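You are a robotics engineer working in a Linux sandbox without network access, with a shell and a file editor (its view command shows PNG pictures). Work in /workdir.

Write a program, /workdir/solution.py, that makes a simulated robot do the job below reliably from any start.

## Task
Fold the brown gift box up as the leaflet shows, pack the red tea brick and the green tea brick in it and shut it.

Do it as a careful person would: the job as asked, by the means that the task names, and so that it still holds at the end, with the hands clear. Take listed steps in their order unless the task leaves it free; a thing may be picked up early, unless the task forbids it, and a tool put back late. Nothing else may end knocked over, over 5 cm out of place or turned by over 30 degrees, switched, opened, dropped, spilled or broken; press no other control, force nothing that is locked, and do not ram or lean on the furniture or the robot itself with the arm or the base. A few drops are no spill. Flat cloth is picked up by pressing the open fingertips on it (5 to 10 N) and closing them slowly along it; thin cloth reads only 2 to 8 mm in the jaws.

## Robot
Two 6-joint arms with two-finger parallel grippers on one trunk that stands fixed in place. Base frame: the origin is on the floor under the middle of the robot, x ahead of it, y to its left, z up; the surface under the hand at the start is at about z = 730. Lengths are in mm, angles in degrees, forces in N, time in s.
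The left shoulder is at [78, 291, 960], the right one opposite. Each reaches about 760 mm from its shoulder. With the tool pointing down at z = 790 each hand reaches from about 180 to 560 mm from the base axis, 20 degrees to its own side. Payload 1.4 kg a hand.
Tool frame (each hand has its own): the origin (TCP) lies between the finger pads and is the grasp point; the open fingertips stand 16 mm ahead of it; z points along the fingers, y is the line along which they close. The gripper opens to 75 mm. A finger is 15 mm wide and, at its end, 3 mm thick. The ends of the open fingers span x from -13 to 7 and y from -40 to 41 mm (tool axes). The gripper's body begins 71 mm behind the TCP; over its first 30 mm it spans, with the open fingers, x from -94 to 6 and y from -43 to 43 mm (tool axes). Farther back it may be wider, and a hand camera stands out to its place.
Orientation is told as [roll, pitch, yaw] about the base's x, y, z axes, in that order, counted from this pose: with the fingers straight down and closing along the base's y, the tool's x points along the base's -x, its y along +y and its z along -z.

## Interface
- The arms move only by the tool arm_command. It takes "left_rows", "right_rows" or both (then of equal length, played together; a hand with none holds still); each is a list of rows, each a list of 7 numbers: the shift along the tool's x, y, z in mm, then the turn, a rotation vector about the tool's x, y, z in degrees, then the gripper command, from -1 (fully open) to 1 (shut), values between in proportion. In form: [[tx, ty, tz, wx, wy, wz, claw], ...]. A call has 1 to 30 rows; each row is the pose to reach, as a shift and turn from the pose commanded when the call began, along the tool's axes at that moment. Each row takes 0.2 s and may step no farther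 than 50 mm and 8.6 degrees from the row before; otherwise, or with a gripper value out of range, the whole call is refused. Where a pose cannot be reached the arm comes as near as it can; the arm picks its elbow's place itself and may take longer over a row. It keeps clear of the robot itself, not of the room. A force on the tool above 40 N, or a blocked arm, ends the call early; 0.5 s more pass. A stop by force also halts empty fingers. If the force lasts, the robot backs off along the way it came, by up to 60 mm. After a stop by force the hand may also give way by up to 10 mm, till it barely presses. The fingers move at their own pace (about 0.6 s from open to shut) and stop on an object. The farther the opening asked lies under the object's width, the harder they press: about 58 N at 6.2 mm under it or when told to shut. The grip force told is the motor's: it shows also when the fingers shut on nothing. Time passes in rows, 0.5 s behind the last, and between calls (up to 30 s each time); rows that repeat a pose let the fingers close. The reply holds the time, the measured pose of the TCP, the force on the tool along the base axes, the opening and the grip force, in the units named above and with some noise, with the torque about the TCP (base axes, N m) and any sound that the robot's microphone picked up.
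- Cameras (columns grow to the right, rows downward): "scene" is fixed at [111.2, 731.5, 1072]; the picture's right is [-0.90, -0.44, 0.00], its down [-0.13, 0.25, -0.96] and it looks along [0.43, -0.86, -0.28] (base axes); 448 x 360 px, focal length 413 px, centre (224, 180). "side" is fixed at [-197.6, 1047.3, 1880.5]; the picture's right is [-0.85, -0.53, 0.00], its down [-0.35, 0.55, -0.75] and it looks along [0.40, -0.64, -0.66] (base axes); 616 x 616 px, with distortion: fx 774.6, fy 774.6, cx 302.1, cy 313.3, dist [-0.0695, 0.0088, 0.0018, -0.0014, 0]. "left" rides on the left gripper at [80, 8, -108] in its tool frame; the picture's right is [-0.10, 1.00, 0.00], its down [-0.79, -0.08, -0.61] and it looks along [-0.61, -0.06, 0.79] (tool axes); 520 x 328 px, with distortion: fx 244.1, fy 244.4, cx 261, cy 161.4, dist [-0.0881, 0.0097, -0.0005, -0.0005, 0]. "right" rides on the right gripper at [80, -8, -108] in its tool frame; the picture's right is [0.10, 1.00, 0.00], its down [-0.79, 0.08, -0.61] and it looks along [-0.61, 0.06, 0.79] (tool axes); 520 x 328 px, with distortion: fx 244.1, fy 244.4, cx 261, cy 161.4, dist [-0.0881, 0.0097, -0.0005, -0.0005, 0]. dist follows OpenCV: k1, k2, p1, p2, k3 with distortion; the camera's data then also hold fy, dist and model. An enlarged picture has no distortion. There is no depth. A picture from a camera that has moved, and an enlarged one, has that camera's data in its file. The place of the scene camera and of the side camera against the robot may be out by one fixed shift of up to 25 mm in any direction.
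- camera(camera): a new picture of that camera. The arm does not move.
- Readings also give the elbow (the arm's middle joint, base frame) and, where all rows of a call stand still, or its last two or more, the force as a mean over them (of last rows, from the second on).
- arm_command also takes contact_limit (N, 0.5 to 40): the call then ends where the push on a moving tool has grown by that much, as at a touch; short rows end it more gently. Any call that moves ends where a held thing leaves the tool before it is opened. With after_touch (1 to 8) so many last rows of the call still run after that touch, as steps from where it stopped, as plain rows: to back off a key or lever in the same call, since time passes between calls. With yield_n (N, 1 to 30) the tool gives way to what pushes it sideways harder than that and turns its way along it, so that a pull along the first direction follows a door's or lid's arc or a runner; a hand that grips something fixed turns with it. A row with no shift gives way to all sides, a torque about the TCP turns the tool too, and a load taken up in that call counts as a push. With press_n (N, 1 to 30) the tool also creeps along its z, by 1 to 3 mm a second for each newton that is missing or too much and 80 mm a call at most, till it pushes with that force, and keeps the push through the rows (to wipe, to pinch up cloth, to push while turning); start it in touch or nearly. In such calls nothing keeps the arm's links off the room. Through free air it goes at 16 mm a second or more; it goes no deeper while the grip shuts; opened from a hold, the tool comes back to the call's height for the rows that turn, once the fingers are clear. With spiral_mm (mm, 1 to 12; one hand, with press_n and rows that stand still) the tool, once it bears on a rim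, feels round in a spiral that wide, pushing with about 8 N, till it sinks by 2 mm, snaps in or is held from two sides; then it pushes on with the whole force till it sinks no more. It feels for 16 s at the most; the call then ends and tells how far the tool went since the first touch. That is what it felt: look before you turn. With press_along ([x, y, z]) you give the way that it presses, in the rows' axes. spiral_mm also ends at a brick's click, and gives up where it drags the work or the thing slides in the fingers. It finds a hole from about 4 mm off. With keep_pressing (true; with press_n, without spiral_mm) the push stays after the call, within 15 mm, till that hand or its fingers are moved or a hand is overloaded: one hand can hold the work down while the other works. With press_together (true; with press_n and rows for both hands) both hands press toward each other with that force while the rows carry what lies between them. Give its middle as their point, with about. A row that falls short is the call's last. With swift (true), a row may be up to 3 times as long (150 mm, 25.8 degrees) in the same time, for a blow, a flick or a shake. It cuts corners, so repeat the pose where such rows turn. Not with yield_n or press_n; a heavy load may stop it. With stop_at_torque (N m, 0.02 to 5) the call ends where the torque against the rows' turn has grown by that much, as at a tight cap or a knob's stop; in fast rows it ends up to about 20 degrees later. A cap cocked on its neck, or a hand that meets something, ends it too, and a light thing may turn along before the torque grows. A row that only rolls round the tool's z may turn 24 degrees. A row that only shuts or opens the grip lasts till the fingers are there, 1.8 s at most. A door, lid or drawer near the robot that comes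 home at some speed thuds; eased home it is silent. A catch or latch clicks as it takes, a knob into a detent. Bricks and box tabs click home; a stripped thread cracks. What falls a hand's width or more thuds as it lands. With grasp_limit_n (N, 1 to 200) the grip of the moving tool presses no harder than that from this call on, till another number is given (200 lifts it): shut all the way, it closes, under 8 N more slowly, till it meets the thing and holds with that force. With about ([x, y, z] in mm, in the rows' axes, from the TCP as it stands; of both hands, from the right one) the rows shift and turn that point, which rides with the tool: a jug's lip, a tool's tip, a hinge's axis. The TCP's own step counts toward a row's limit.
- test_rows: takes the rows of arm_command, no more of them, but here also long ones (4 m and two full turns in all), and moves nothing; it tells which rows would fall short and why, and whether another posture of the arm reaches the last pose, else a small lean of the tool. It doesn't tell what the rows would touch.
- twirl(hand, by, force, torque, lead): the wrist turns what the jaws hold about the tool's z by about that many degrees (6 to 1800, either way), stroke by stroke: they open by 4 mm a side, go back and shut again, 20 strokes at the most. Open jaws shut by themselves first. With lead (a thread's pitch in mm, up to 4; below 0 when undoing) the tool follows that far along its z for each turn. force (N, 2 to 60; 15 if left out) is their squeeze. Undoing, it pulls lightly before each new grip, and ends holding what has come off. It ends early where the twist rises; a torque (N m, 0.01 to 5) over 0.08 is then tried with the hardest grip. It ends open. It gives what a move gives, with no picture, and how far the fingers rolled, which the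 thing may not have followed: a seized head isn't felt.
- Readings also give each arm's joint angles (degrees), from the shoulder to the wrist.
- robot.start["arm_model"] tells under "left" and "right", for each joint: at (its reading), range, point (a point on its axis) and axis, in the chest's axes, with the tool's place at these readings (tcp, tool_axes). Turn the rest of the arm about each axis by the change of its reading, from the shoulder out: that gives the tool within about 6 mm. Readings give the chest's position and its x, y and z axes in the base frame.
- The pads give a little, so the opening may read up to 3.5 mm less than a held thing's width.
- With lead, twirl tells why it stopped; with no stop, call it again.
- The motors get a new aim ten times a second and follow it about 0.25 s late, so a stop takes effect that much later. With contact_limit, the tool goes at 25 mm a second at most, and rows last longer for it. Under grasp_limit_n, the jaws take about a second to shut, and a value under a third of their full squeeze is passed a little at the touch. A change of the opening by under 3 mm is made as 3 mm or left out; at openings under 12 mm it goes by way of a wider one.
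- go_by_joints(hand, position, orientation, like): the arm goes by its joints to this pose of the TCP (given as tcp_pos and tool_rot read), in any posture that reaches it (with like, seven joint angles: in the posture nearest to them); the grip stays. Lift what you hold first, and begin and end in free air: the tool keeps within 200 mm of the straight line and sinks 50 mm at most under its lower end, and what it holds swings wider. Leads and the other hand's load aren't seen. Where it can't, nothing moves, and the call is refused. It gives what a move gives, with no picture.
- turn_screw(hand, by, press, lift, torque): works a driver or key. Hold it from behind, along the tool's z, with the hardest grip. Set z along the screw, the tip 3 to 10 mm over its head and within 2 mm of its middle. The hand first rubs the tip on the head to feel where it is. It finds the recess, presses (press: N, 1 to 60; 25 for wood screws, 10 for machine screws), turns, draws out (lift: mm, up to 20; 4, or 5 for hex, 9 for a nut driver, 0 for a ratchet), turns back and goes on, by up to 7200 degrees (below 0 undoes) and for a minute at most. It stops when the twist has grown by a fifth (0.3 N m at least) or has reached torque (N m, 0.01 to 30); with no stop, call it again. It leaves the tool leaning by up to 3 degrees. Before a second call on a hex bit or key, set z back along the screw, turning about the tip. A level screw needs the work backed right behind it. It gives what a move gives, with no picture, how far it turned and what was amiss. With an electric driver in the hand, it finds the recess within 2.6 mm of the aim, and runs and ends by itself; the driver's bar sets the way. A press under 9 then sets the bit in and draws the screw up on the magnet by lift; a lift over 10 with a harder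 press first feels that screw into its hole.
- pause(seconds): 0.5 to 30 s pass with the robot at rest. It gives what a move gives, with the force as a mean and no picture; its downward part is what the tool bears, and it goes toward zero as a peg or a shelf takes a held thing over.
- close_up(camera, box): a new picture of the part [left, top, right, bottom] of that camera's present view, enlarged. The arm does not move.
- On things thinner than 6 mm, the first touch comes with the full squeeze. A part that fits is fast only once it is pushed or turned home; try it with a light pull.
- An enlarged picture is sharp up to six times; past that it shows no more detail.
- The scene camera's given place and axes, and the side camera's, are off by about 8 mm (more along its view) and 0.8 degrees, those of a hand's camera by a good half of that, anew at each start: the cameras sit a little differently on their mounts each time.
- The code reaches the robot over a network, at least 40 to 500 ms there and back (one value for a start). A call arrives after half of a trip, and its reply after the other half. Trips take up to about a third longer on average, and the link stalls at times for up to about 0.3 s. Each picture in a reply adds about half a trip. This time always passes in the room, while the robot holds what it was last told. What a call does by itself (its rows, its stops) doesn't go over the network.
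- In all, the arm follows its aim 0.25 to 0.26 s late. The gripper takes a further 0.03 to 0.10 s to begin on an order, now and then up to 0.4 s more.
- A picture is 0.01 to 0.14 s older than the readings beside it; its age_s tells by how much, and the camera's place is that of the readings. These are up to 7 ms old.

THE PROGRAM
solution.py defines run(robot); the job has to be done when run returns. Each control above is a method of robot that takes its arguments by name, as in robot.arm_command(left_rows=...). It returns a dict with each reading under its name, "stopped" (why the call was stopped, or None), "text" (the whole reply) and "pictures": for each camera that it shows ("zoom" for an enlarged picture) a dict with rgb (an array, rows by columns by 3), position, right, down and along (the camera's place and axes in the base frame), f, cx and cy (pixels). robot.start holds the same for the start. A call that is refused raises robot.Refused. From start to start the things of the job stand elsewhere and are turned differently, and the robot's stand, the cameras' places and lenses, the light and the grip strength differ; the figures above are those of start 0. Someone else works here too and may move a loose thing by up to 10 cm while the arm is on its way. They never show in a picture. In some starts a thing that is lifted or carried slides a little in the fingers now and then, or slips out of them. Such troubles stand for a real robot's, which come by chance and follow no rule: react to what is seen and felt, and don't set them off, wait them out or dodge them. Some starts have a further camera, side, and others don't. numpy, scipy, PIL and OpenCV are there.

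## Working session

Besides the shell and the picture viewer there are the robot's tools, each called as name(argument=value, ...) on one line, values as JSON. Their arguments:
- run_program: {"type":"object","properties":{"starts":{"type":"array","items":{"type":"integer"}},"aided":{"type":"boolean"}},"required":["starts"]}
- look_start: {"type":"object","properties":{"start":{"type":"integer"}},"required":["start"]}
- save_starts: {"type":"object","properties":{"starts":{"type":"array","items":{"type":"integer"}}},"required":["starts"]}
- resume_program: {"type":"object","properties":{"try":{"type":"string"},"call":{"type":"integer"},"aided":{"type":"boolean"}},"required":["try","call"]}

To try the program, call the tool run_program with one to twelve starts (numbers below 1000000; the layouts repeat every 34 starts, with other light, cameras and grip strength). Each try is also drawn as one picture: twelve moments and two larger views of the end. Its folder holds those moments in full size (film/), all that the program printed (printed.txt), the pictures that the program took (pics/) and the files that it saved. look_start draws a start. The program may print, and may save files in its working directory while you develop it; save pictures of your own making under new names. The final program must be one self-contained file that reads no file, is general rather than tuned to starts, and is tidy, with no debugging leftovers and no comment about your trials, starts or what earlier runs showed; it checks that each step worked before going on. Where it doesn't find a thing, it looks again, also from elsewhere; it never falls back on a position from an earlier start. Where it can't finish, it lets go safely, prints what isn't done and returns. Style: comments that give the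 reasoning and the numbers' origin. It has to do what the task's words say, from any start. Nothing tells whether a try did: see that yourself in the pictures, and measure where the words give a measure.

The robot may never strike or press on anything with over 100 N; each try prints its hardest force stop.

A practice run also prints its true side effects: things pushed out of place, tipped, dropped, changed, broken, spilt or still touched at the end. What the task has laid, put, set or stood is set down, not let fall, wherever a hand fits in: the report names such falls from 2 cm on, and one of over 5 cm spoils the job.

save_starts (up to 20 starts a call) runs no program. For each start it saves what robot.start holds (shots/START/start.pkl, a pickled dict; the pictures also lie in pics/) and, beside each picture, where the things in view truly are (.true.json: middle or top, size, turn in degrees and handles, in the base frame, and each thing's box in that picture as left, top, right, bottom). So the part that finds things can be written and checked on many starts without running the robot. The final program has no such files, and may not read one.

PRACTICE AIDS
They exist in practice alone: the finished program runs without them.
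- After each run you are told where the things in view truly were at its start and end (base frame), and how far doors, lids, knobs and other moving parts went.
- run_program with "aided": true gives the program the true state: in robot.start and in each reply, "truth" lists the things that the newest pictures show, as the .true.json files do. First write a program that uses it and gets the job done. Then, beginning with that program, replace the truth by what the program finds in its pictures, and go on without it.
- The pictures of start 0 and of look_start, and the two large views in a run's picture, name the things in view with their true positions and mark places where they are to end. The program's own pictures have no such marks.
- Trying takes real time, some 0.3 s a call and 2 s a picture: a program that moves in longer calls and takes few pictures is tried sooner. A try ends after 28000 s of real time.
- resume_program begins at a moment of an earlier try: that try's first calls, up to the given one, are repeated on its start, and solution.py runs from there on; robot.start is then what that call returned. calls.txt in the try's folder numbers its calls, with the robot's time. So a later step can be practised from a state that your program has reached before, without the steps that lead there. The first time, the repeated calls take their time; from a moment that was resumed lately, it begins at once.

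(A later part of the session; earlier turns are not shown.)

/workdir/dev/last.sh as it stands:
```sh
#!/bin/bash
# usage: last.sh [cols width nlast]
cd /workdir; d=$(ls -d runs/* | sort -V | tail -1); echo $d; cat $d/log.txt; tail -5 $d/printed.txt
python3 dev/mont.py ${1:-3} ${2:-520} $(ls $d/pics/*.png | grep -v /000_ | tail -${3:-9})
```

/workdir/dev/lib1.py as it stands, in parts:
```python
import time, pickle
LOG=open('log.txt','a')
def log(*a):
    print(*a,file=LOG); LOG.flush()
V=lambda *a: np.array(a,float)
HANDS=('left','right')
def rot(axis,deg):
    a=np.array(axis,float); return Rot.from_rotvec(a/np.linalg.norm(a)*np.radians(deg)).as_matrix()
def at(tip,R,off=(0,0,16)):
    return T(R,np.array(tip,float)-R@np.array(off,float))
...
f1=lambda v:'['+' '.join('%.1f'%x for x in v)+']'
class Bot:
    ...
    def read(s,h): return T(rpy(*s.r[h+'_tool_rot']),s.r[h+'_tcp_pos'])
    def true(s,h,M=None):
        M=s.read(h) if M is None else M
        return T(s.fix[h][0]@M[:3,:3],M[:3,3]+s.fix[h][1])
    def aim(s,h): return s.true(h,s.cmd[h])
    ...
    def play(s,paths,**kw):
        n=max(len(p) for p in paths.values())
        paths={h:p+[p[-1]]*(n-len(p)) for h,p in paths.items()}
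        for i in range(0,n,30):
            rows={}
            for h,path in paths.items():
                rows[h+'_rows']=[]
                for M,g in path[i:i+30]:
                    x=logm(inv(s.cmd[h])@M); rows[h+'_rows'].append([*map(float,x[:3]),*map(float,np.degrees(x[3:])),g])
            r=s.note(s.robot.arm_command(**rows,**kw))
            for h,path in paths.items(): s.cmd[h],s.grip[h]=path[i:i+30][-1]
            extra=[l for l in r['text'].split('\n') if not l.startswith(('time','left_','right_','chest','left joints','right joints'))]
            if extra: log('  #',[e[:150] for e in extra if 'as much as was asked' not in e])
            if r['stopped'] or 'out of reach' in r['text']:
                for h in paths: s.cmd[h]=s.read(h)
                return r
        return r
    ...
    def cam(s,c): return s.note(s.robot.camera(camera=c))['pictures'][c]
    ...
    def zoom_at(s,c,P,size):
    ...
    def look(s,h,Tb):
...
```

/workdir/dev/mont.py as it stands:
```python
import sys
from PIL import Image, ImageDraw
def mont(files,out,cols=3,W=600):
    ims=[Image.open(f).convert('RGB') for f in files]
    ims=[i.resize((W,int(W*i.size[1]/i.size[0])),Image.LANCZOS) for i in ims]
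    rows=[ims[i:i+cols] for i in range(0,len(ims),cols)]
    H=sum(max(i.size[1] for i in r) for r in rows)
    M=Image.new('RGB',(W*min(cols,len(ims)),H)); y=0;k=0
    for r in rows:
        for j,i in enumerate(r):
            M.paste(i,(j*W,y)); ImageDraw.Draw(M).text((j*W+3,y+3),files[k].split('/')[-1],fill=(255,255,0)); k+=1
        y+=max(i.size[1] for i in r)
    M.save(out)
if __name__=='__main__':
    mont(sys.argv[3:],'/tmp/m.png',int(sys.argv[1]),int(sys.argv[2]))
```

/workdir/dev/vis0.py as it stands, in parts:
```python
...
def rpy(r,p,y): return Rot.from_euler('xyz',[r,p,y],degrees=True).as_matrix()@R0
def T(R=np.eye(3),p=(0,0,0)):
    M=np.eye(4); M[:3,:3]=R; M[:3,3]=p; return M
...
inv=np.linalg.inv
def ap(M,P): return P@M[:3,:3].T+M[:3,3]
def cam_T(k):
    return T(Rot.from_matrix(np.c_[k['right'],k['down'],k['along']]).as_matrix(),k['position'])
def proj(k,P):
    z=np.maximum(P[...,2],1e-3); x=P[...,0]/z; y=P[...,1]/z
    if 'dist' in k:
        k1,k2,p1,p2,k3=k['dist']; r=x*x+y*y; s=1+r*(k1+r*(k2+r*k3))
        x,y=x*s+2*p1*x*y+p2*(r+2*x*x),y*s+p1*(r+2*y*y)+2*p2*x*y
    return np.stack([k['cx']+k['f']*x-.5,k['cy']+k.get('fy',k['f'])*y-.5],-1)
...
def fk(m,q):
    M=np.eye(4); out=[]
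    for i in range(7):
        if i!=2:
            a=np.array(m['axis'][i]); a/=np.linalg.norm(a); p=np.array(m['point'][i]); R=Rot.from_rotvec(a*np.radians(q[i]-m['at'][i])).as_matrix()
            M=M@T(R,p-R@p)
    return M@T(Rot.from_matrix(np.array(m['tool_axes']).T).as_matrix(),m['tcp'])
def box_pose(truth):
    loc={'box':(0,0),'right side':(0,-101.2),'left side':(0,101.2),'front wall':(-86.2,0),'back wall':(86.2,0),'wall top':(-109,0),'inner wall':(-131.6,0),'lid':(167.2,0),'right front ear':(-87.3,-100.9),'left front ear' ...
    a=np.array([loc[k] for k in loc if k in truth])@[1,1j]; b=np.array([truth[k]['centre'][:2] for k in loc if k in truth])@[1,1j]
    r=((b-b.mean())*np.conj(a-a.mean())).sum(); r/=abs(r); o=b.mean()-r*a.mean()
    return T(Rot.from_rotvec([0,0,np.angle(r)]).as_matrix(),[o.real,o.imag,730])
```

View /tmp/m.png

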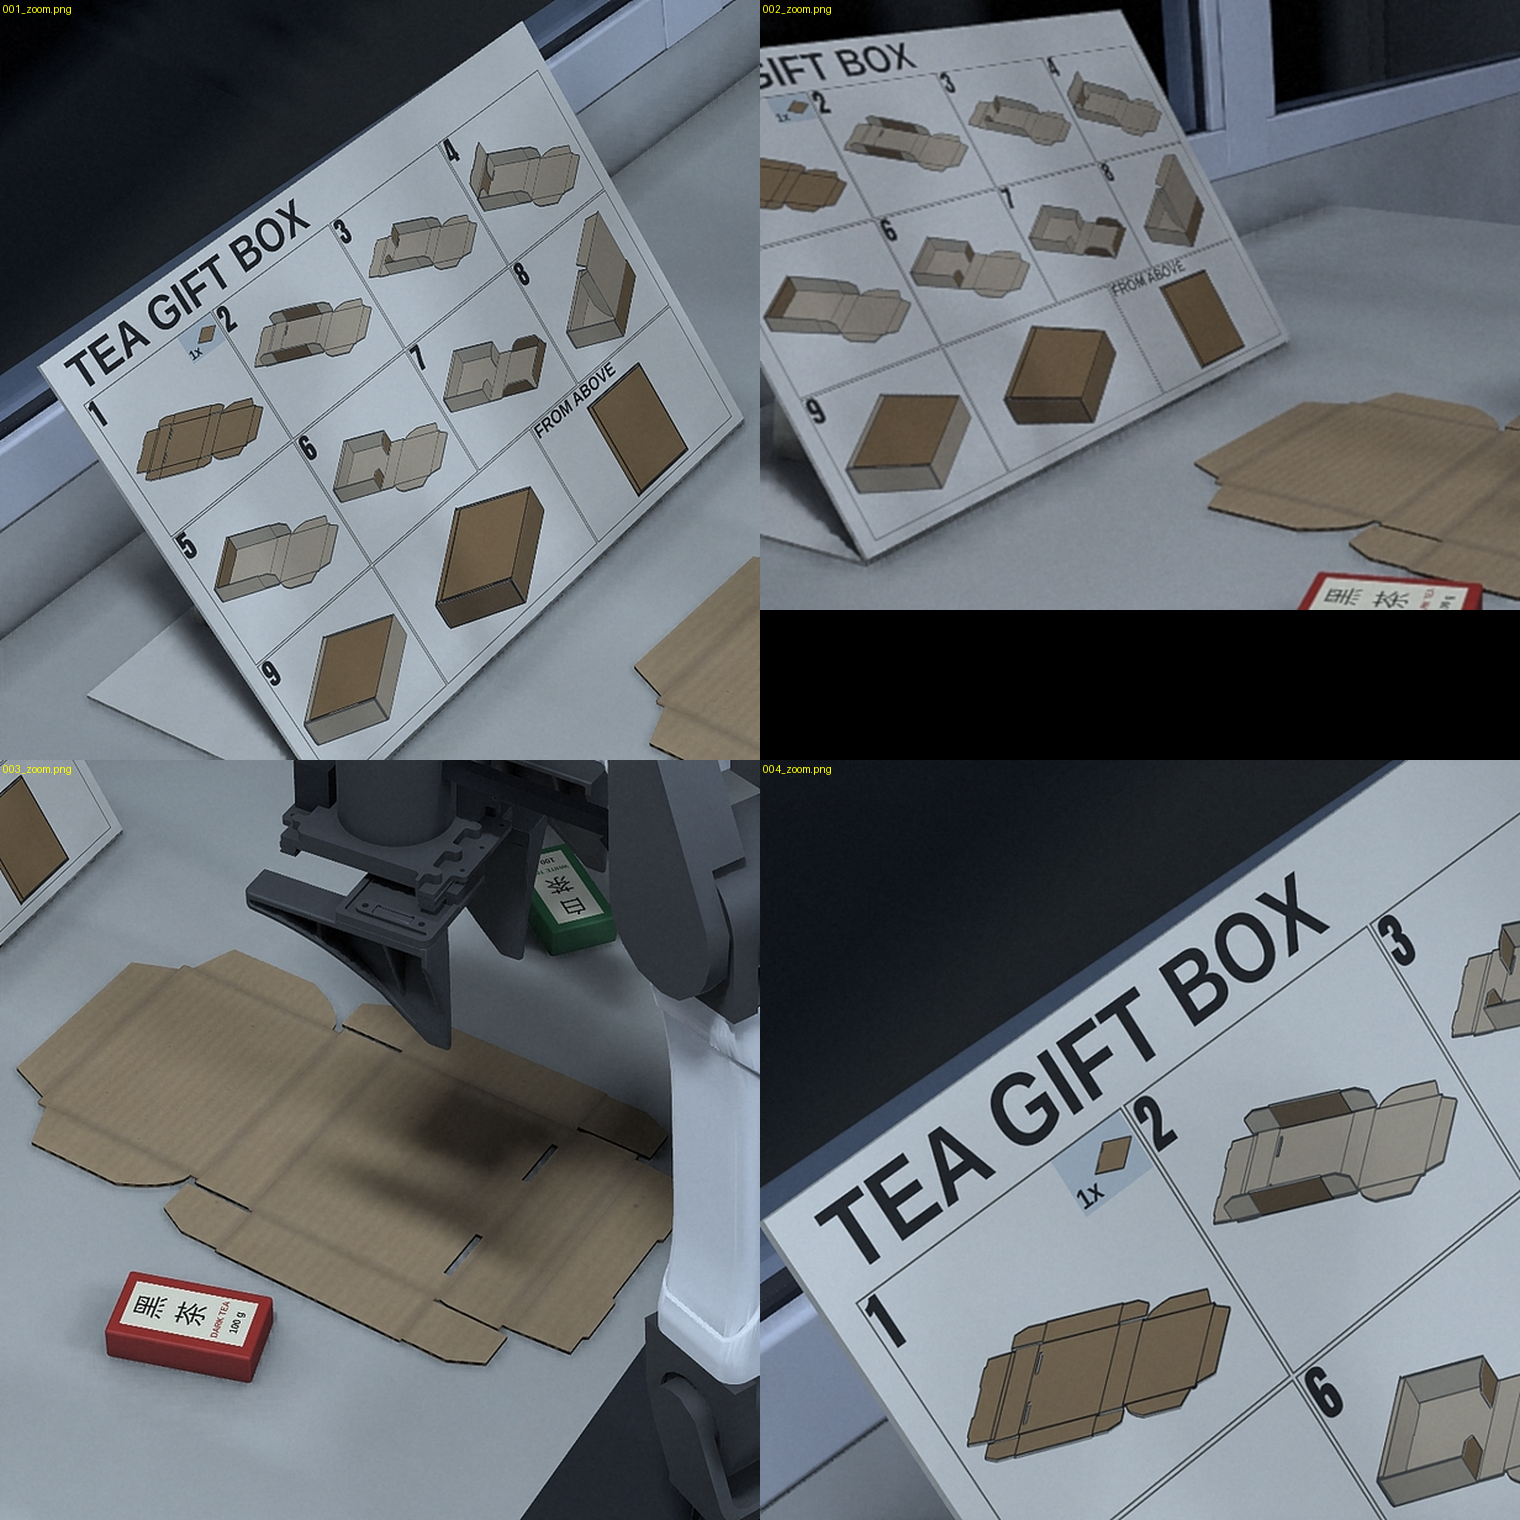

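```bash
cd /workdir; cat > /tmp/a.py <<'E'
import sys,pickle,json; sys.path.insert(0,'dev')
from vis0 import *
for s in range(34):
    st=pickle.load(open(f'shots/{s}/start.pkl','rb'))
    import glob
    tr={}
    for f in glob.glob(f'shots/{s}/pics/*.true.json'):
        for t in json.load(open(f))['things']: tr[t['name']]=t
    b=tr['brown gift box']
    print(s,b['centre'],b['yaw']+90,st['chest position'],'side' in st['pictures'],[ (tr[k]['centre'][:2]) for k in ('red tea brick','green tea brick') if k in tr],[k for k in tr if 'box' not in k and 'brick' not in k])
st=pickle.load(open(f'shots/0/start.pkl','rb'))
print(st['arm_model'])
E
python3 /tmp/a.py
```

```text
0 [387.0, 59.0, 731.0] -1.0 [0.1, -0.2, 960.1] True [[427.0, 240.0], [433.0, -203.0]] []
1 [438.0, -6.0, 731.0] 16.0 [0.1, -0.2, 959.9] True [[465.0, 179.0], [476.0, -267.0]] []
2 [390.0, 7.0, 731.0] -18.0 [-0.0, 0.0, 960.1] True [[442.0, 195.0], [369.0, -263.0]] []
3 [438.0, 7.0, 731.0] 0.0 [0.1, -0.1, 960.0] True [[441.0, 215.0], [493.0, -192.0]] []
4 [446.0, 37.0, 731.0] 1.0 [0.2, 0.1, 959.9] True [[477.0, 262.0], [495.0, -158.0]] []
5 [352.0, -46.0, 731.0] -4.0 [-0.0, 0.1, 959.9] True [[380.0, 186.0], [411.0, -259.0]] []
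6 [438.0, -6.0, 731.0] 7.0 [0.1, -0.0, 960.0] True [[466.0, 278.0], [524.0, -189.0]] []
7 [398.0, 127.0, 731.0] -9.0 [-0.2, -0.1, 959.8] True [[450.0, 337.0], [375.0, -81.0]] []
8 [395.0, 29.0, 731.0] 9.0 [-0.0, -0.1, 960.1] True [[366.0, 298.0], [455.0, -181.0]] []
9 [392.0, -39.0, 731.0] 39.0 [-0.1, -0.1, 959.8] True [[419.0, 216.0], [427.0, -286.0]] []
10 [351.0, 97.0, 731.0] -33.0 [0.0, -0.1, 960.1] True [[380.0, 290.0], [383.0, -142.0]] []
11 [438.0, -47.0, 731.0] -2.0 [0.2, 0.0, 960.1] True [[449.0, 165.0], [418.0, -260.0]] []
12 [451.0, 1.0, 731.0] 13.0 [0.1, -0.0, 960.1] True [[410.0, 268.0], [434.0, -169.0]] []
13 [447.0, -110.0, 731.0] -30.0 [0.1, -0.3, 959.9] True [[436.0, 150.0], [417.0, -307.0]] []
14 [387.0, -16.0, 731.0] -9.0 [0.1, 0.1, 959.8] True [[440.0, 174.0], [469.0, -233.0]] []
15 [494.0, 40.0, 731.0] 21.0 [0.1, -0.0, 960.0] True [[506.0, 301.0], [558.0, -124.0]] []
16 [402.0, -48.0, 731.0] 1.0 [0.1, 0.1, 960.0] True [[463.0, 178.0], [382.0, -249.0]] []
17 [390.0, -24.0, 731.0] 14.0 [-0.1, -0.1, 960.1] True [[465.0, 178.0], [443.0, -235.0]] []
18 [388.0, 52.0, 731.0] 5.0 [0.0, 0.1, 959.9] True [[470.0, 234.0], [463.0, -224.0]] []
19 [450.0, 32.0, 731.0] 224.0 [0.1, 0.1, 960.1] True [[419.0, 252.0], [325.0, -233.0]] []
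20 [396.0, 31.0, 731.0] 4.0 [-0.1, -0.1, 960.0] True [[434.0, 280.0], [456.0, -179.0]] []
21 [396.0, -9.0, 731.0] 3.0 [-0.1, 0.0, 960.2] True [[441.0, 266.0], [386.0, -223.0]] []
22 [388.0, 77.0, 731.0] -36.0 [-0.1, 0.0, 960.0] True [[428.0, 302.0], [403.0, -122.0]] []
23 [339.0, 137.0, 731.0] -19.0 [0.1, -0.1, 959.9] True [[414.0, 337.0], [414.0, -75.0]] []
24 [443.0, 62.0, 731.0] -17.0 [-0.1, -0.1, 959.9] True [[499.0, 241.0], [454.0, -204.0]] []
25 [396.0, 117.0, 731.0] -13.0 [0.0, -0.0, 960.0] True [[474.0, 287.0], [390.0, -181.0]] []
26 [340.0, -69.0, 731.0] -5.0 [0.0, 0.1, 959.9] True [[376.0, 121.0], [397.0, -292.0]] []
27 [445.0, -12.0, 731.0] -25.0 [-0.1, 0.1, 960.1] True [[524.0, 198.0], [517.0, -232.0]] []
28 [453.0, 14.0, 731.0] -14.0 [0.1, -0.1, 960.1] True [[519.0, 277.0], [453.0, -177.0]] []
29 [392.0, 52.0, 731.0] 1.0 [0.1, 0.1, 960.0] True [[453.0, 277.0], [447.0, -216.0]] []
30 [391.0, 131.0, 731.0] 7.0 [0.1, 0.1, 959.7] True [[474.0, 329.0], [380.0, -97.0]] []
31 [449.0, 122.0, 731.0] -1.0 [-0.0, 0.1, 959.9] True [[480.0, 282.0], [515.0, -176.0]] []
32 [503.0, -6.0, 731.0] 184.0 [-0.0, -0.0, 959.8] True [[417.0, 222.0], [436.0, -252.0]] []
33 [444.0, 53.0, 731.0] -17.0 [-0.0, -0.0, 960.0] True [[432.0, 280.0], [381.0, -134.0]] []
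{'left': {'at': [25.8, 7.15, 0.0, 89.04, 83.39, 89.56, 25.39], 'range': [[-148.0, 173.0], [-88.0, 118.0], [0.0, 0.0], [2.0, 175.0], [-88.0, 88.0], [2.0, 178.0], [-118.0, 118.0]], 'point': [[60.0, 300.0, -40.9], [78.0, 291.3, 0.0], [78.0, 291.3, 0.0], [107.6, 277.0, 261.9], [332.7, 168.1, 295.2], [368.7, 150.7, 221.5], [333.3, 167.6, 185.9]], 'axis': [[0.0, 0.0, -1.0], [0.4353, 0.9003, 0.0], [0.0, 0.0, 0.0], [0.4353, 0.9003, 0.0], [0.4353, 0.9003, 0.0], [0.9003, -0.4353, 0.0073], [-0.0032, 0.0102, 0.9999]], 'slides': [False, False, False, False, False, False, False], 'tcp': [289.7, 166.5, 54.8], 'tool_axes': [[-1.0, 0.0073, -0.0033], [0.0073, 0.9999, -0.0101], [0.0032, -0.0102, -0.9999]]}, 'right': {'at': [36.41, 25.34, 0.0, 81.79, 72.36, 89.5, 35.84], 'range': [[-148.0, 173.0], [-88.0, 118.0], [0.0, 0.0], [2.0, 175.0], [-88.0, 88.0], [2.0, 178.0], [-118.0, 118.0]], 'point': [[60.0, -300.0, -40.9], [76.1, -288.1, 0.0], [76.1, -288.1, 0.0], [167.0, -221.0, 238.6], [369.7, -71.6, 223.7], [402.0, -47.8, 150.1], [370.3, -70.8, 114.5]], 'axis': [[0.0, 0.0, 1.0], [-0.5936, 0.8048, 0.0], [0.0, 0.0, 0.0], [-0.5936, 0.8048, 0.0], [-0.5936, 0.8048, 0.0], [-0.8048, -0.5935, -0.0089], [0.0019, 0.0123, -0.9999]], 'slides': [False, False, False, False, False, False, False], 'tcp': [326.5, -69.6, -16.6], 'tool_axes': [[-1.0, -0.01, -0.002], [-0.01, 0.9999, 0.0123], [0.0019, 0.0123, -0.9999]]}}
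```

```bash
cd /workdir; cat > dev/kin.py <<'E'
SIDE={'left':1,'right':-1}
LO=np.array([-148,-88,14,-88,2,-118.]); HI=np.array([173,118,175,88,178,118.])
def arm(h,M):
    """joint angles (deg), slack (deg, <0 = out of reach) and points shoulder, elbow, wrist pitch, wrist centre"""
    sg=SIDE[h]; R=M[:3,:3]; W=M[:3,3]+R@np.array([-44,0,-166.6]); base=np.array([60,300.*sg,960])
    d=W-base; az=np.arctan2(d[1],d[0]); er=np.array([np.cos(az),np.sin(az),0]); et=np.array([-er[1],er[0],0]); ez=np.array([0,0,1.])
    z=R[:,2]; S=np.arctan2(z@er,z[2])%(2*np.pi); l4=np.sin(S)*er+np.cos(S)*ez
    q5=np.degrees(np.arcsin(np.clip(z@et,-1,1)))
    n=np.cross(et,l4)
    q6=np.degrees(np.arctan2(R[:,1]@n,R[:,0]@n))
    P4=W-73.7*l4; sh=base+20*er; r=(P4-sh)@er; u=P4[2]-960; D=np.hypot(r,u); a,b=264.,252.2
    c=(D*D-a*a-b*b)/(2*a*b); bend=np.arccos(np.clip(c,-1,1))
    q2=np.arctan2(r,u)-np.arctan2(b*np.sin(bend),a+b*np.cos(bend))
    q=np.array([-sg*np.degrees(az),np.degrees(q2),np.degrees(bend)+13.8,np.degrees(S-q2-bend)-13.8,90+q5,q6])
    slack=min((q-LO)[[0,1,3,4,5]].min(),(HI-q).min(),(a+b-D)/2)
    return q,slack,np.array([sh,sh+a*(np.sin(q2)*er+np.cos(q2)*ez),P4,W])
E
cat > /tmp/a.py <<'E'
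import sys,pickle,json; sys.path.insert(0,'dev')
from vis0 import *
exec(open('dev/kin.py').read())
st=pickle.load(open(f'shots/0/start.pkl','rb'))
rng=np.random.default_rng(0)
for h in ('left','right'):
  for i in range(4):
    q=np.array(st['arm_model'][h]['at'])+rng.uniform(-30,30,7); q[2]=0
    M=fk(st['arm_model'][h],q); M[2,3]+=960
    print(h,np.delete(q,2),arm(h,M)[:2])
E
python3 /tmp/a.py
```

```text
left [ 34.02  -6.66  60.03 102.19 114.33  31.79] (array([ 34.08,  -6.64,  60.04, 102.19, 114.34,  31.84]), np.float64(-14.188382788070385))
left [ 39.57   9.77 107.99  53.55 111.    -2.59] (array([ 39.6 ,   9.77, 108.02,  53.53, 111.  ,  -2.57]), np.float64(34.47359083773385))
left [ 39.58 -12.31  91.53  71.37  84.92  -2.91] (array([ 39.59, -12.31,  91.56,  71.34,  84.92,  -2.91]), np.float64(16.656932505226564))
left [  3.26  17.39  95.96  76.41 119.39  54.24] (array([  3.29,  17.41,  95.97,  76.4 , 119.38,  54.27]), np.float64(11.602528858678454))
right [ 47.54  34.37  75.13  50.47 102.79  37.36] (array([ 47.55,  34.37,  75.17,  50.43,  77.21, -37.37]), np.float64(36.11208784607416))
right [ 25.02  24.49 107.83  63.83  93.79  25.15] (array([ 25.03,  24.49, 107.87,  63.79,  86.21, -25.16]), np.float64(24.20849379115836))
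right [ 42.07  15.61 105.21  55.99  96.89  10.88] (array([ 42.07,  15.61, 105.25,  55.95,  83.11, -10.89]), np.float64(32.04954932528585))
right [ 56.37  42.57 104.38  45.87  79.67  14.86] (array([ 56.36,  42.56, 104.43,  45.84, 100.33, -14.85]), np.float64(42.16466268874437))
```

```bash
cd /workdir
python3 - <<'E'
s=open('/workdir/dev/lib1.py').read()
s=s.replace("""            extra=[l""","""            DATA.append(dict(cmd={h:s.cmd[h].copy() for h in HANDS},r={k:v for k,v in r.items() if k not in('pictures','text')})); pickle.dump(DATA,open('data.pkl','wb'))
            extra=[l""").replace("LOG=open","DATA=[]\nLOG=open")
open('/workdir/dev/lib1.py','w').write(s)
E
cat > dev/e6.py <<'E'
def pinch(b,h,Tb,F,L,a,rho,flip=0,press=9,grip=7,lean=0,name=''):
    # F: crease frame in box coords: origin on crease, +y toward the inside, z up
    G=Tb@F
    go=lambda way,**k: b.go(**{h:[(G@w[0],w[1]) if isinstance(w,tuple) else G@w for w in way]},**k)
    R=rpy(0,0,180*flip); sg=-1 if flip else 1
    pose=lambda r,w,z,dy=0: at((0,a+dy,z),rot((1,0,0),-r)@rot((0,1,0),lean)@R,(0,sg*w/2,16))
    w=75
    go([(pose(0,w,70),w)],hold=2); b.look(h,Tb)
    go([(pose(-2.5,w,18),w)],hold=3); b.look(h,Tb)
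    go([(pose(-2.5,w,12),w)],hold=3)
    e=(inv(G)@b.true(h))[1,3]-pose(-2.5,w,12)[1,3]; log('lateral err',e)
    go([pose(-2.5,w,-10,-e)],step=3,contact_limit=4); b.st('touch',h)
    log(f1(ap(inv(G)@b.true(h),np.array([(0,sg*w/2,16),(0,-sg*w/2,16)])).ravel()))
    z0=ap(inv(G)@b.aim(h),V(0,sg*w/2,16))[2]
    go([pose(-2.5,w,z0-3,-e)],hold=1); b.st('press',h)
    w=a+L-2
    go([(pose(-2.5,w,z0-3,-e),w)],hold=4,grasp_limit_n=grip); b.st('shut',h); b.zoom_at(h,ap(G,V(0,-10,0)),130)
    go([(pose(-2.5,w,z0-press,-e),w)],hold=1); b.st('press',h)
    for r in np.arange(7.5,rho+1,7.5):
        rr=np.radians(r); wr=a*np.cos(rr)+np.sqrt(L*L-(a*np.sin(rr))**2); w=wr-2.5
        go([(pose(r,w,z0-press,-e),w)],turn=3,hold=1); b.st(f'roll{r} w{wr:.1f}',h)
        M=inv(G)@b.true(h); log('   tip',f1(ap(M,V(0,sg*b.r[h+'_gripper_width']/2,16))),'roll %.1f'%np.degrees(np.arctan2(-M[1,2],-M[2,2])))
        if r in(15,30,45): b.zoom_at(h,ap(G,V(0,-10,10)),130)
    go([(pose(r,w,z0-3,-e),w),(pose(r,75,z0-3,-e),75)],hold=4); b.st('open',h)
    go([pose(0,75,z0-3,-e)],turn=5,hold=1); b.st('back',h)
    go([pose(0,75,z0-press,-e)],turn=5,hold=1); b.zoom_at(h,ap(G,V(0,-10,10)),130)
    for w in (50,44,38,32,26,20,15):
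        go([(pose(0,w,z0-press,-e),w)],hold=3,step=5,grasp_limit_n=12); b.st(f'close{w}',h)
    b.zoom_at(h,ap(G,V(0,-10,10)),130)
    go([(pose(0,50,z0-3,-e),50)],hold=4,step=5); b.st('open',h)
    go([pose(0,50,80)],hold=2); b.st('up',h)
def run(robot):
    b=Bot(robot); Tb=box_pose(b.truth); h='right'
    b.go(left=(T(rpy(0,0,0),(300,330,900)),0),right=(Tb@at((0,0,120),rpy(0,0,0)),0),hold=2); b.look(h,Tb)
    pinch(b,h,Tb,T(rot((0,0,1),180),(0,81.5,0)),39.4,28,45,flip=1)
    b.cam('scene')
E
cat dev/vis0.py dev/kin.py dev/lib1.py dev/e6.py > solution.py
```

```text
(no output)
```

run_program(starts=[26], aided=true)

```text
start 26: the program ran to its end; ended at 47 s after 36 calls; force stops 0; side effects: none; picture: runs/011_start26/film.png
truly, at the start (base frame, mm): brown gift box middle [340.0, -69.0, 731.0], turned -95.0 degrees; red tea brick middle [376.0, 121.0, 741.0], turned -142.0 degrees; brown gift box inside top [341.0, -70.0, 733.0], turned -95.0 degrees; green tea brick middle [397.0, -292.0, 741.0], turned 48.0 degrees; brown gift box right side middle [330.0, -170.0, 731.0], turned to 0.0 degrees (shut 90.0, open 0.0); brown gift box right back ear middle [416.0, -178.0, 731.0], turned to 0.0 degrees (shut 90.0, open 0.0); brown gift box right front ear middle [243.0, -162.0, 731.0], turned to -0.0 degrees (shut 90.0, open 0.0); brown gift box right lid wing middle [500.0, -176.0, 731.0], turned to 0.0 degrees (shut 90.0, open 0.0); brown gift box back wall middle [425.0, -77.0, 731.0], turned to -0.0 degrees (shut 90.0, open 0.0); brown gift box front wall middle [254.0, -62.0, 731.0], turned to -0.0 degrees (shut 90.0, open 0.0); brown gift box lid middle [506.0, -85.0, 731.0], turned to 0.0 degrees (shut 90.0, open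 0.0); brown gift box wall top middle [231.0, -59.0, 731.0], turned to -0.0 degrees (shut 90.0, open 0.0); brown gift box inner wall middle [208.0, -57.0, 731.0], turned to 0.0 degrees (shut 90.0, open 0.0); brown gift box lid flap middle [582.0, -92.0, 731.0], turned to 0.0 degrees (shut 90.0, open 0.0); brown gift box left side middle [349.0, 31.0, 731.0], turned to 0.0 degrees (shut 90.0, open 0.0); brown gift box left back ear middle [434.0, 23.0, 731.0], turned to 0.0 degrees (shut 90.0, open 0.0)
truly, at the end (base frame, mm): brown gift box middle [341.0, -71.0, 732.0], turned -95.0 degrees; red tea brick middle [376.0, 121.0, 741.0], turned -142.0 degrees; brown gift box inside top [342.0, -71.0, 733.0], turned -95.0 degrees; green tea brick middle [397.0, -292.0, 741.0], turned 48.0 degrees; brown gift box left side middle [350.0, 30.0, 732.0], turned to 0.3 degrees (shut 90.0, open 0.0); brown gift box left front ear middle [263.0, 37.0, 732.0], turned to 0.2 degrees (shut 90.0, open 0.0); brown gift box left back ear middle [435.0, 21.0, 732.0], turned to 0.1 degrees (shut 90.0, open 0.0); brown gift box front wall middle [255.0, -63.0, 732.0], turned to 0.1 degrees (shut 90.0, open 0.0); brown gift box back wall middle [427.0, -79.0, 731.0], turned to -0.0 degrees (shut 90.0, open 0.0); brown gift box wall top middle [232.0, -61.0, 732.0], turned to -0.0 degrees (shut 90.0, open 0.0); brown gift box inner wall middle [210.0, -59.0, 732.0], turned to -0.0 degrees (shut 90.0, open 0.0); brown gift box left lid wing middle [518.0, 4.0, 732.0], turned to 0.1 degrees (shut 90.0, open 0.0); brown gift box right side middle [331.0, -172.0, 732.0], turned to 0.1 degrees (shut 90.0, open 0.0); brown gift box lid middle [507.0, -87.0, 731.0], turned to 0.0 degrees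 (shut 90.0, open 0.0); brown gift box right front ear middle [244.0, -164.0, 732.0], turned to 0.1 degrees (shut 90.0, open 0.0); brown gift box right back ear middle [417.0, -180.0, 732.0], turned to 0.2 degrees (shut 90.0, open 0.0)
truly, parts that move: brown gift box right side turns from 90 (shut) to 0 (open) degrees: 0 at the start, 0 to 0.1 on the way, 0.1 at the end; brown gift box right back ear turns from 90 (shut) to 0 (open) degrees: 0 at the start, 0 to 0.2 on the way, 0.2 at the end; brown gift box right front ear turns from 90 (shut) to 0 (open) degrees: -0 at the start, -0 to 0.1 on the way, 0.1 at the end; brown gift box right lid wing turns from 90 (shut) to 0 (open) degrees: 0 at the start, 0 to 0 on the way, 0 at the end; brown gift box back wall turns from 90 (shut) to 0 (open) degrees: -0 at the start, -0 to 0.2 on the way, -0 at the end; brown gift box front wall turns from 90 (shut) to 0 (open) degrees: -0 at the start, -0 to 0.3 on the way, 0.1 at the end; brown gift box lid turns from 90 (shut) to 0 (open) degrees: 0 at the start, -0.1 to 0 on the way, 0 at the end; brown gift box wall top turns from 90 (shut) to 0 (open) degrees: -0 at the start, -0 to -0 on the way, -0 at the end
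```

```bash
cd /workdir; dev/last.sh 3 520 9
```

```text
runs/011_start26
look right 157 0.10 [-1.8 4.8 -5.8] [0.9 -1.2 5.0]
look right 158 0.14 [-1.2 4.8 -6.5] [1.1 -1.1 4.9]
look right 104 0.12 [-0.3 2.8 -6.5] [1.2 -0.7 4.8]
lateral err -0.12632307093650752
  # []
touch t=11.2 r:e[0.0 0.0 0.0] F[-1.6 -1.7 -0.3] w74.8 g0.1 box[340.0 -69.0 731.0] y-95.0 t0 
[0.9 27.9 -0.4 1.2 -47.1 -3.3]
press t=12.2 r:e[-1.0 1.3 2.5] F[-1.3 -1.7 3.8] w74.6 g0.1 box[340.0 -69.0 731.0] y-95.0 t0 
shut t=13.9 r:e[0.9 3.9 2.0] F[2.2 2.9 5.6] w65.4 g0.0 box[340.0 -69.0 731.0] y-95.0 t0 
press t=15.2 r:e[0.8 3.9 6.7] F[0.3 0.0 10.0] w65.4 g0.0 box[339.0 -69.0 731.0] y-95.0 t0 
roll7.5 w67.0 t=16.9 r:e[1.3 4.4 6.7] F[1.8 1.4 14.7] w65.2 g0.1 box[339.0 -69.0 731.0] y-95.0 t0 
   tip [-0.4 23.8 -3.1] roll 8.0
roll15.0 w65.8 t=18.4 r:e[0.6 4.9 6.7] F[1.3 -0.5 13.4] w62.2 g0.0 box[340.0 -69.0 731.0] y-95.0 t0 
   tip [0.4 22.5 -2.9] roll 15.6
roll22.5 w63.8 t=20.1 r:e[0.5 6.1 7.1] F[1.9 -0.1 12.7] w62.0 g0.0 box[340.0 -69.0 731.0] y-95.0 t0 
   tip [0.9 21.9 -2.8] roll 23.4
roll30.0 w61.1 t=21.5 r:e[-0.0 6.2 7.8] F[0.0 -2.0 12.5] w58.7 g0.1 box[340.0 -68.0 731.0] y-95.0 t0 
   tip [1.4 21.2 -2.2] roll 31.6
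roll37.5 w57.7 t=23.2 r:e[0.0 6.7 8.1] F[0.5 -2.3 10.0] w55.2 g0.0 box[340.0 -68.0 731.0] y-95.0 t0 
   tip [1.1 20.3 -1.8] roll 39.5
roll45.0 w53.9 t=24.7 r:e[0.9 6.0 8.9] F[-0.7 1.2 6.0] w51.9 g0.1 box[340.0 -68.0 731.0] y-95.0 t0 
   tip [-0.4 21.2 -1.0] roll 46.9
open t=26.8 r:e[0.7 3.9 3.9] F[0.0 0.9 1.0] w74.8 g0.1 box[341.0 -69.0 731.0] y-95.0 t0 
back t=29.8 r:e[1.4 1.8 2.2] F[-0.9 -1.0 1.8] w74.9 g0.0 box[341.0 -68.0 731.0] y-96.0 t0 
close50 t=33.2 r:e[2.4 5.5 6.5] F[1.5 2.0 12.6] w52.4 g0.1 box[341.0 -68.0 731.0] y-96.0 t0 
close44 t=35.1 r:e[2.5 4.8 6.7] F[1.0 1.5 11.4] w43.0 g0.1 box[341.0 -67.0 731.0] y-96.0 t0 
close38 t=36.6 r:e[3.0 5.9 6.5] F[1.9 2.5 13.7] w39.8 g0.1 box[341.0 -67.0 731.0] y-96.0 t0 
close32 t=38.1 r:e[2.7 6.2 6.6] F[1.0 1.9 12.9] w33.6 g0.0 box[341.0 -66.0 731.0] y-96.0 t0 
close26 t=39.5 r:e[2.4 6.8 6.6] F[2.0 2.8 13.5] w27.2 g0.1 box[341.0 -66.0 731.0] y-96.0 t0 
close20 t=41.0 r:e[2.3 7.2 6.3] F[2.2 2.6 13.7] w20.9 g0.0 box[341.0 -65.0 731.0] y-96.0 t0 
close15 t=42.5 r:e[2.3 7.3 6.4] F[1.4 1.7 12.9] w15.1 g0.0 box[341.0 -65.0 731.0] y-96.0 t0 
open t=45.0 r:e[1.1 2.0 1.8] F[-1.2 -0.8 1.2] w50.1 g0.1 box[341.0 -71.0 731.0] y-95.0 t0 
up t=46.8 r:e[-1.6 0.7 -3.3] F[0.1 0.2 -0.2] w50.1 g0.0 box[341.0 -71.0 732.0] y-95.0 t0 
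```

View /tmp/m.png

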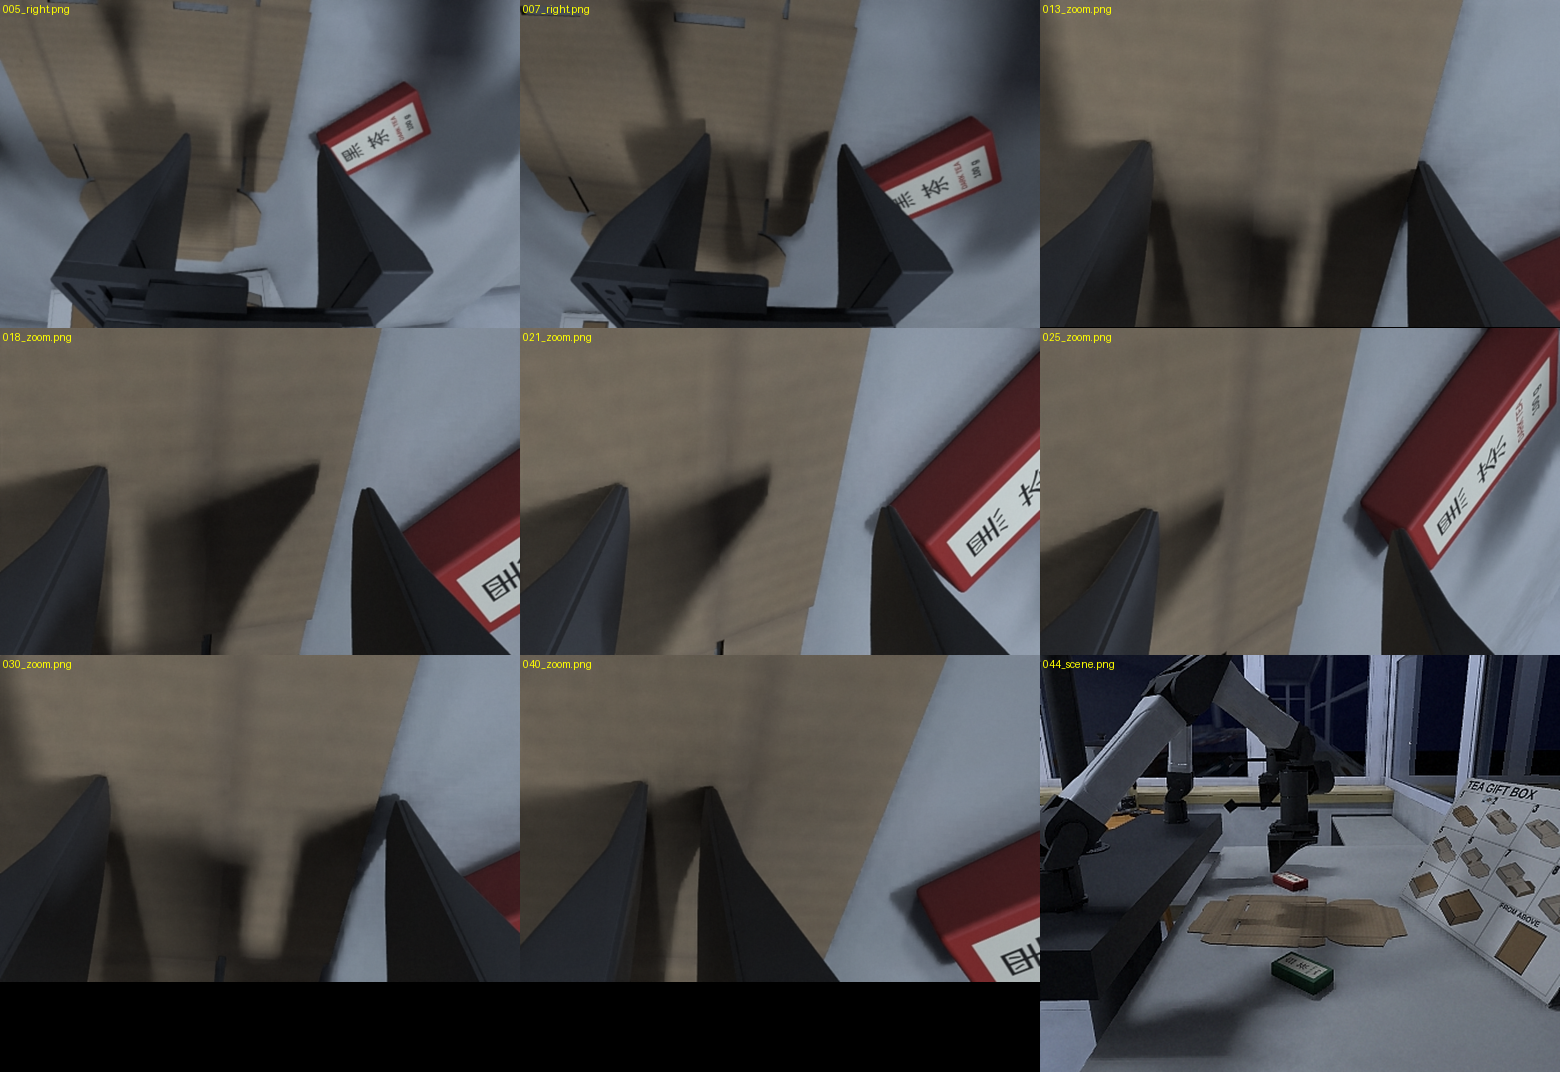

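```bash
cd /workdir; cat > /tmp/a.py <<'E'
import sys,pickle,json; sys.path.insert(0,'dev')
from vis0 import *
from PIL import Image
ims=[]
for s in (0,3,21):
    D=pickle.load(open(f'runs/008_start{s}/cal.pkl','rb'))
    if s==0:
        print(type(D),len(D)); 
        for d in D[:40]: print({k:(v if not hasattr(v,'keys') else list(v.keys())[:4]) for k,v in d.items()} if hasattr(d,'keys') else [type(x) if not isinstance(x,(str,int,float)) else x for x in d]) if len(ims)<1 else 0; ims.append(0)
E
python3 /tmp/a.py | cut -c1-600; ls runs/008_start0/pics | grep zoom.png; cat runs/008_start0/pics/$(ls runs/008_start0/pics | grep zoom.json | head -1)
```

```text
<class 'dict'> 3
005_zoom.png
008_zoom.png
012_zoom.png
077_zoom.png
081_zoom.png
084_zoom.png
{"position": [168.9, 404.7, 1057.1], "right": [0.0882, 0.9961, 0.0016], "down": [0.7902, -0.071, 0.6089], "along": [0.6065, -0.0524, -0.7933], "f": 688.8, "cx": 262.6, "cy": 250.0, "age_s": 0.015}Traceback (most recent call last):
  File "/tmp/a.py", line 9, in <module>
    for d in D[:40]: print({k:(v if not hasattr(v,'keys') else list(v.keys())[:4]) for k,v in d.items()} if hasattr(d,'keys') else [type(x) if not isinstance(x,(str,int,float)) else x for x in d]) if len(ims)<1 else 0; ims.append(0)
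             ~^^^^^
KeyError: slice(None, 40, None)
```

```bash
cd /workdir; cat > /tmp/a.py <<'E'
import sys,pickle,json,glob; sys.path.insert(0,'dev')
from vis0 import *
from PIL import Image
D=pickle.load(open(f'runs/008_start0/cal.pkl','rb')); print({k:type(v) for k,v in D.items()})
E
python3 /tmp/a.py; grep -n -B3 -A12 "170" dev/e3.py | head -50; python3 dev/mont.py 3 520 runs/008_start{0,3}/pics/*zoom.png
```

```text
{'out': <class 'list'>, 'model': <class 'dict'>, 'truth': <class 'dict'>}
11-        out.append(dict(h=h,r={k:v for k,v in b.r.items() if k not in('pictures','truth')},pic=p,cmd=b.cmd[h],zoom=box))
12-    for h,sg in (('left',1),('right',-1)):
13-        for g in (-1,0,1):
14:            b.go(**{h:(*park[h][:2],g)},hold=4); snap(h); snap(h,[170,75,350,188])
15-        for k,(x,y,z,r,p,yw) in enumerate([(0,0,150,0,25,0),(0,0,120,0,0,0),(-40,90,60,0,0,0),(-40,90,60,-25,0,0),(-40,90,60,25,0,0),(-40,-90,60,0,0,0),(40,0,80,0,-25,0),(0,0,80,0,0,-45),(0,0,80,0,0,-90),(0,0,80,0,25,-90),(0,0,80,0,-25,-90),(0,0,80,0,0,30),(-90,0,60,0,20,0),(150,60,70,0,0,0),(150,60,70,0,-25,-45),(0,0,120,0,0,0)]):
16-            R=B@rpy(r*sg,p,yw*sg)
17-            b.go(**{h:at(W(x,y*sg,z),R,1)},hold=3,step=30,turn=8)
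18-            b.note(robot.pause(seconds=0.5)); b.st(str(k),h); snap(h)
19-        b.go(**{h:park[h]})
20-    pickle.dump(dict(out=out,model=robot.start['arm_model'],truth=b.truth),open('cal.pkl','wb'))
```

View /tmp/m.png

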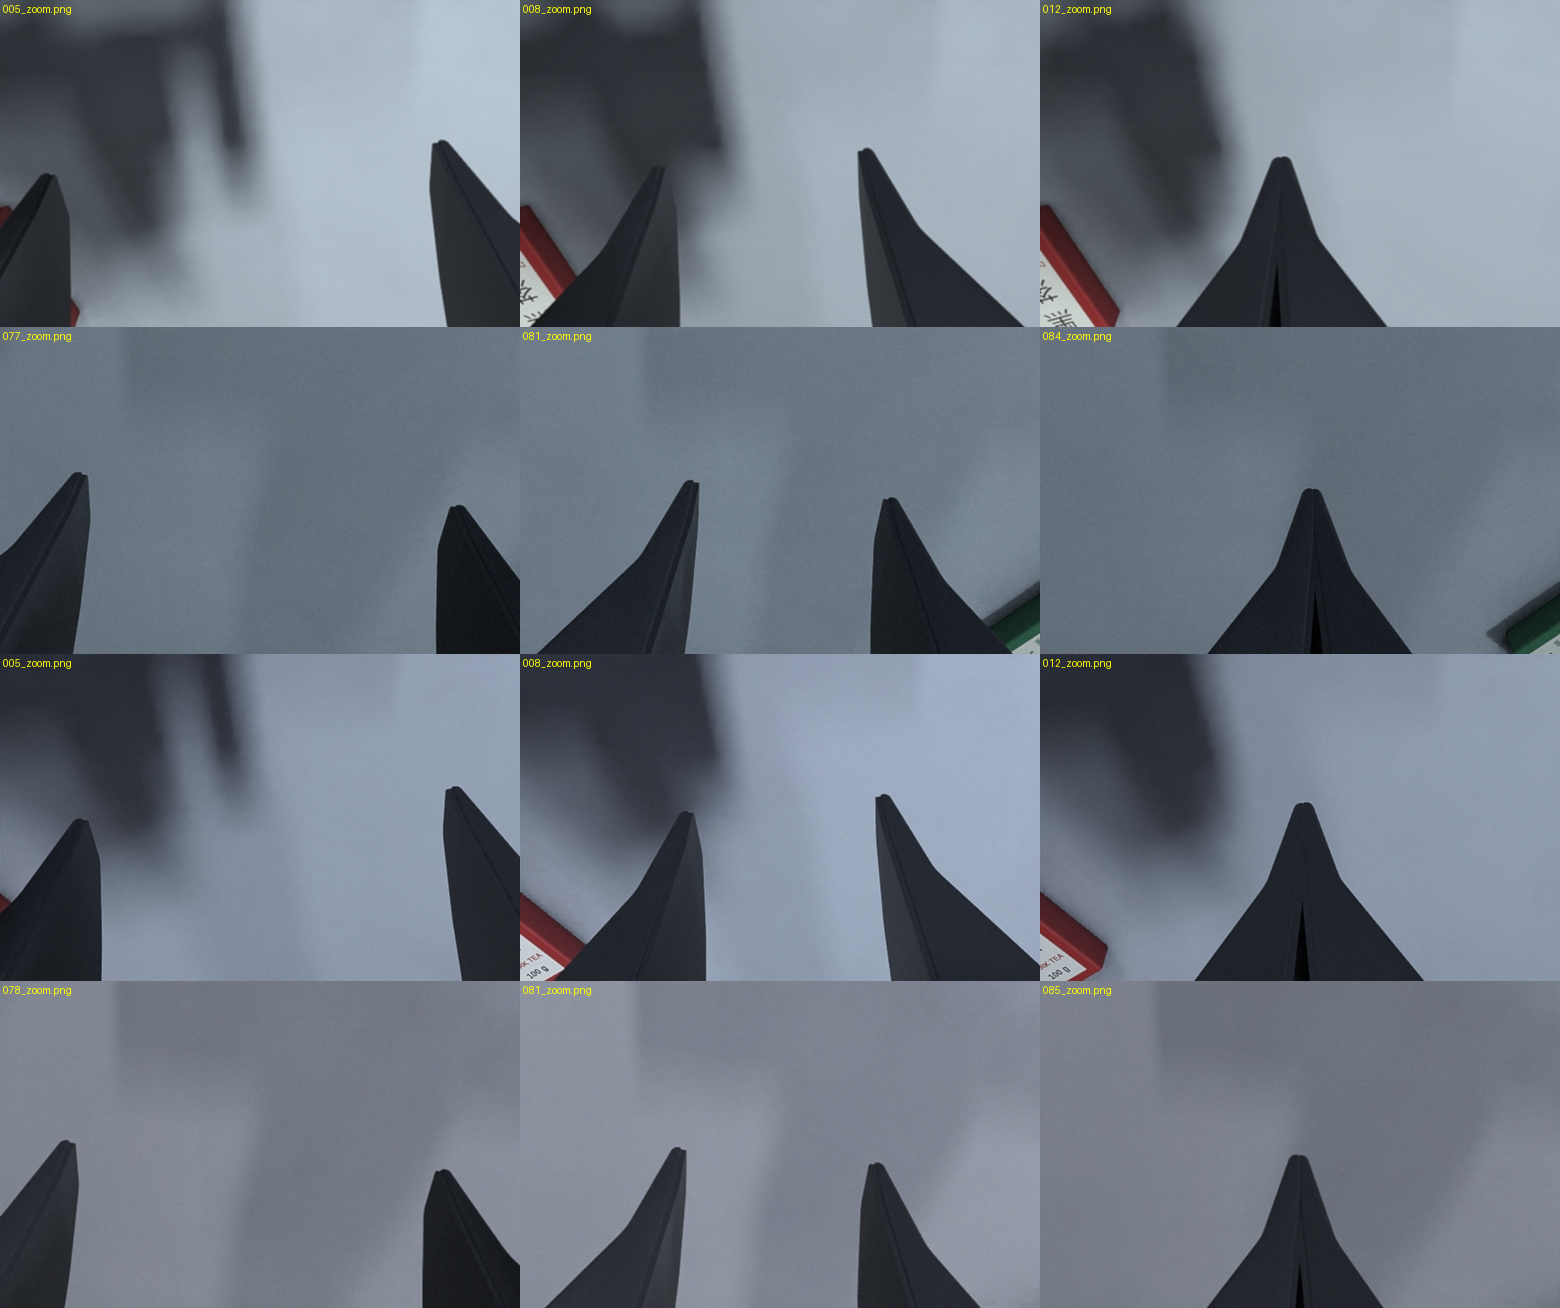

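```bash
cd /workdir; cat > /tmp/a.py <<'E'
import sys,pickle,json,glob; sys.path.insert(0,'dev')
from vis0 import *
def apex(k,u0,r):
    g=cv2.GaussianBlur(k['rgb'].astype('f4').mean(2),(0,0),1)
    x0,x1=int(max(u0[0]-r,0)),int(u0[0]+r); y0,y1=int(u0[1]-r),int(u0[1]+r)
    P=g[y0:y1,x0:x1]; 
    best=None
    gy=cv2.Sobel(P,cv2.CV_32F,0,1); m=P<np.percentile(P,2)+22
    n,lab=cv2.connectedComponents(m.astype('u1')); l=lab[-1][P[-1].argmin()]
    ys,xs=np.nonzero(lab==l); t=ys.min(); return np.array([xs[ys<t+6].mean()+x0,t+y0])
for s in (0,3,21):
    D=pickle.load(open(f'runs/008_start{s}/cal.pkl','rb'))
    for h in ('left','right'):
        out=[]
        for o in D['out']:
            if o['h']==h and o['zoom']:
                k=o['pic']; r=o['r']; w=r[h+'_gripper_width']; Tt=T(rpy(*r[h+'_tool_rot']),r[h+'_tcp_pos']); Tc=inv(cam_T(k))@Tt
                for y in ((-w/2-1.5,w/2+1.5) if w>5 else (0,)):
                    u0=proj(k,ap(Tc,np.array([6,y,16.]))); u=apex(k,u0,40); out.append((round(y,1),u-u0))
        print(s,h,*out,sep=' ')
E
python3 /tmp/a.py
```

```text
0 left (-39.0, array([-30.42, -10.91])) (39.0, array([ -8.8 , -10.95])) (-20.4, array([ -3.27, -40.58])) (20.4, array([-13.09, -10.96])) (0, array([-19.44, -10.44]))
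0 right (-39.0, array([ 5.48, -8.49])) (39.0, array([10.3 , -6.92])) (-20.4, array([ 7.11, -8.56])) (20.4, array([10.32, -7.91])) (0, array([ 7.43, -7.87]))
3 left (-39.0, array([  3.36, -19.  ])) (39.0, array([  4.53, -18.93])) (-20.5, array([  2.  , -19.79])) (20.5, array([  4.28, -18.91])) (0, array([  3.42, -18.87]))
3 right (-39.0, array([-10.67,   2.83])) (39.0, array([-9.45,  0.41])) (-20.5, array([-10.88,   2.41])) (20.5, array([-9.63,  0.91])) (0, array([-10.31,   1.06]))
21 left (-39.0, array([ 6.95, -2.84])) (39.0, array([ 5.94, -2.06])) (-20.6, array([ -1.89, -40.98])) (20.6, array([4.74, 0.86])) (0, array([6.4 , 0.04]))
21 right (-39.0, array([16.71,  1.98])) (39.0, array([28.  ,  1.96])) (-20.6, array([19.76,  1.69])) (20.6, array([25.39,  2.31])) (0, array([22.43,  1.38]))
```

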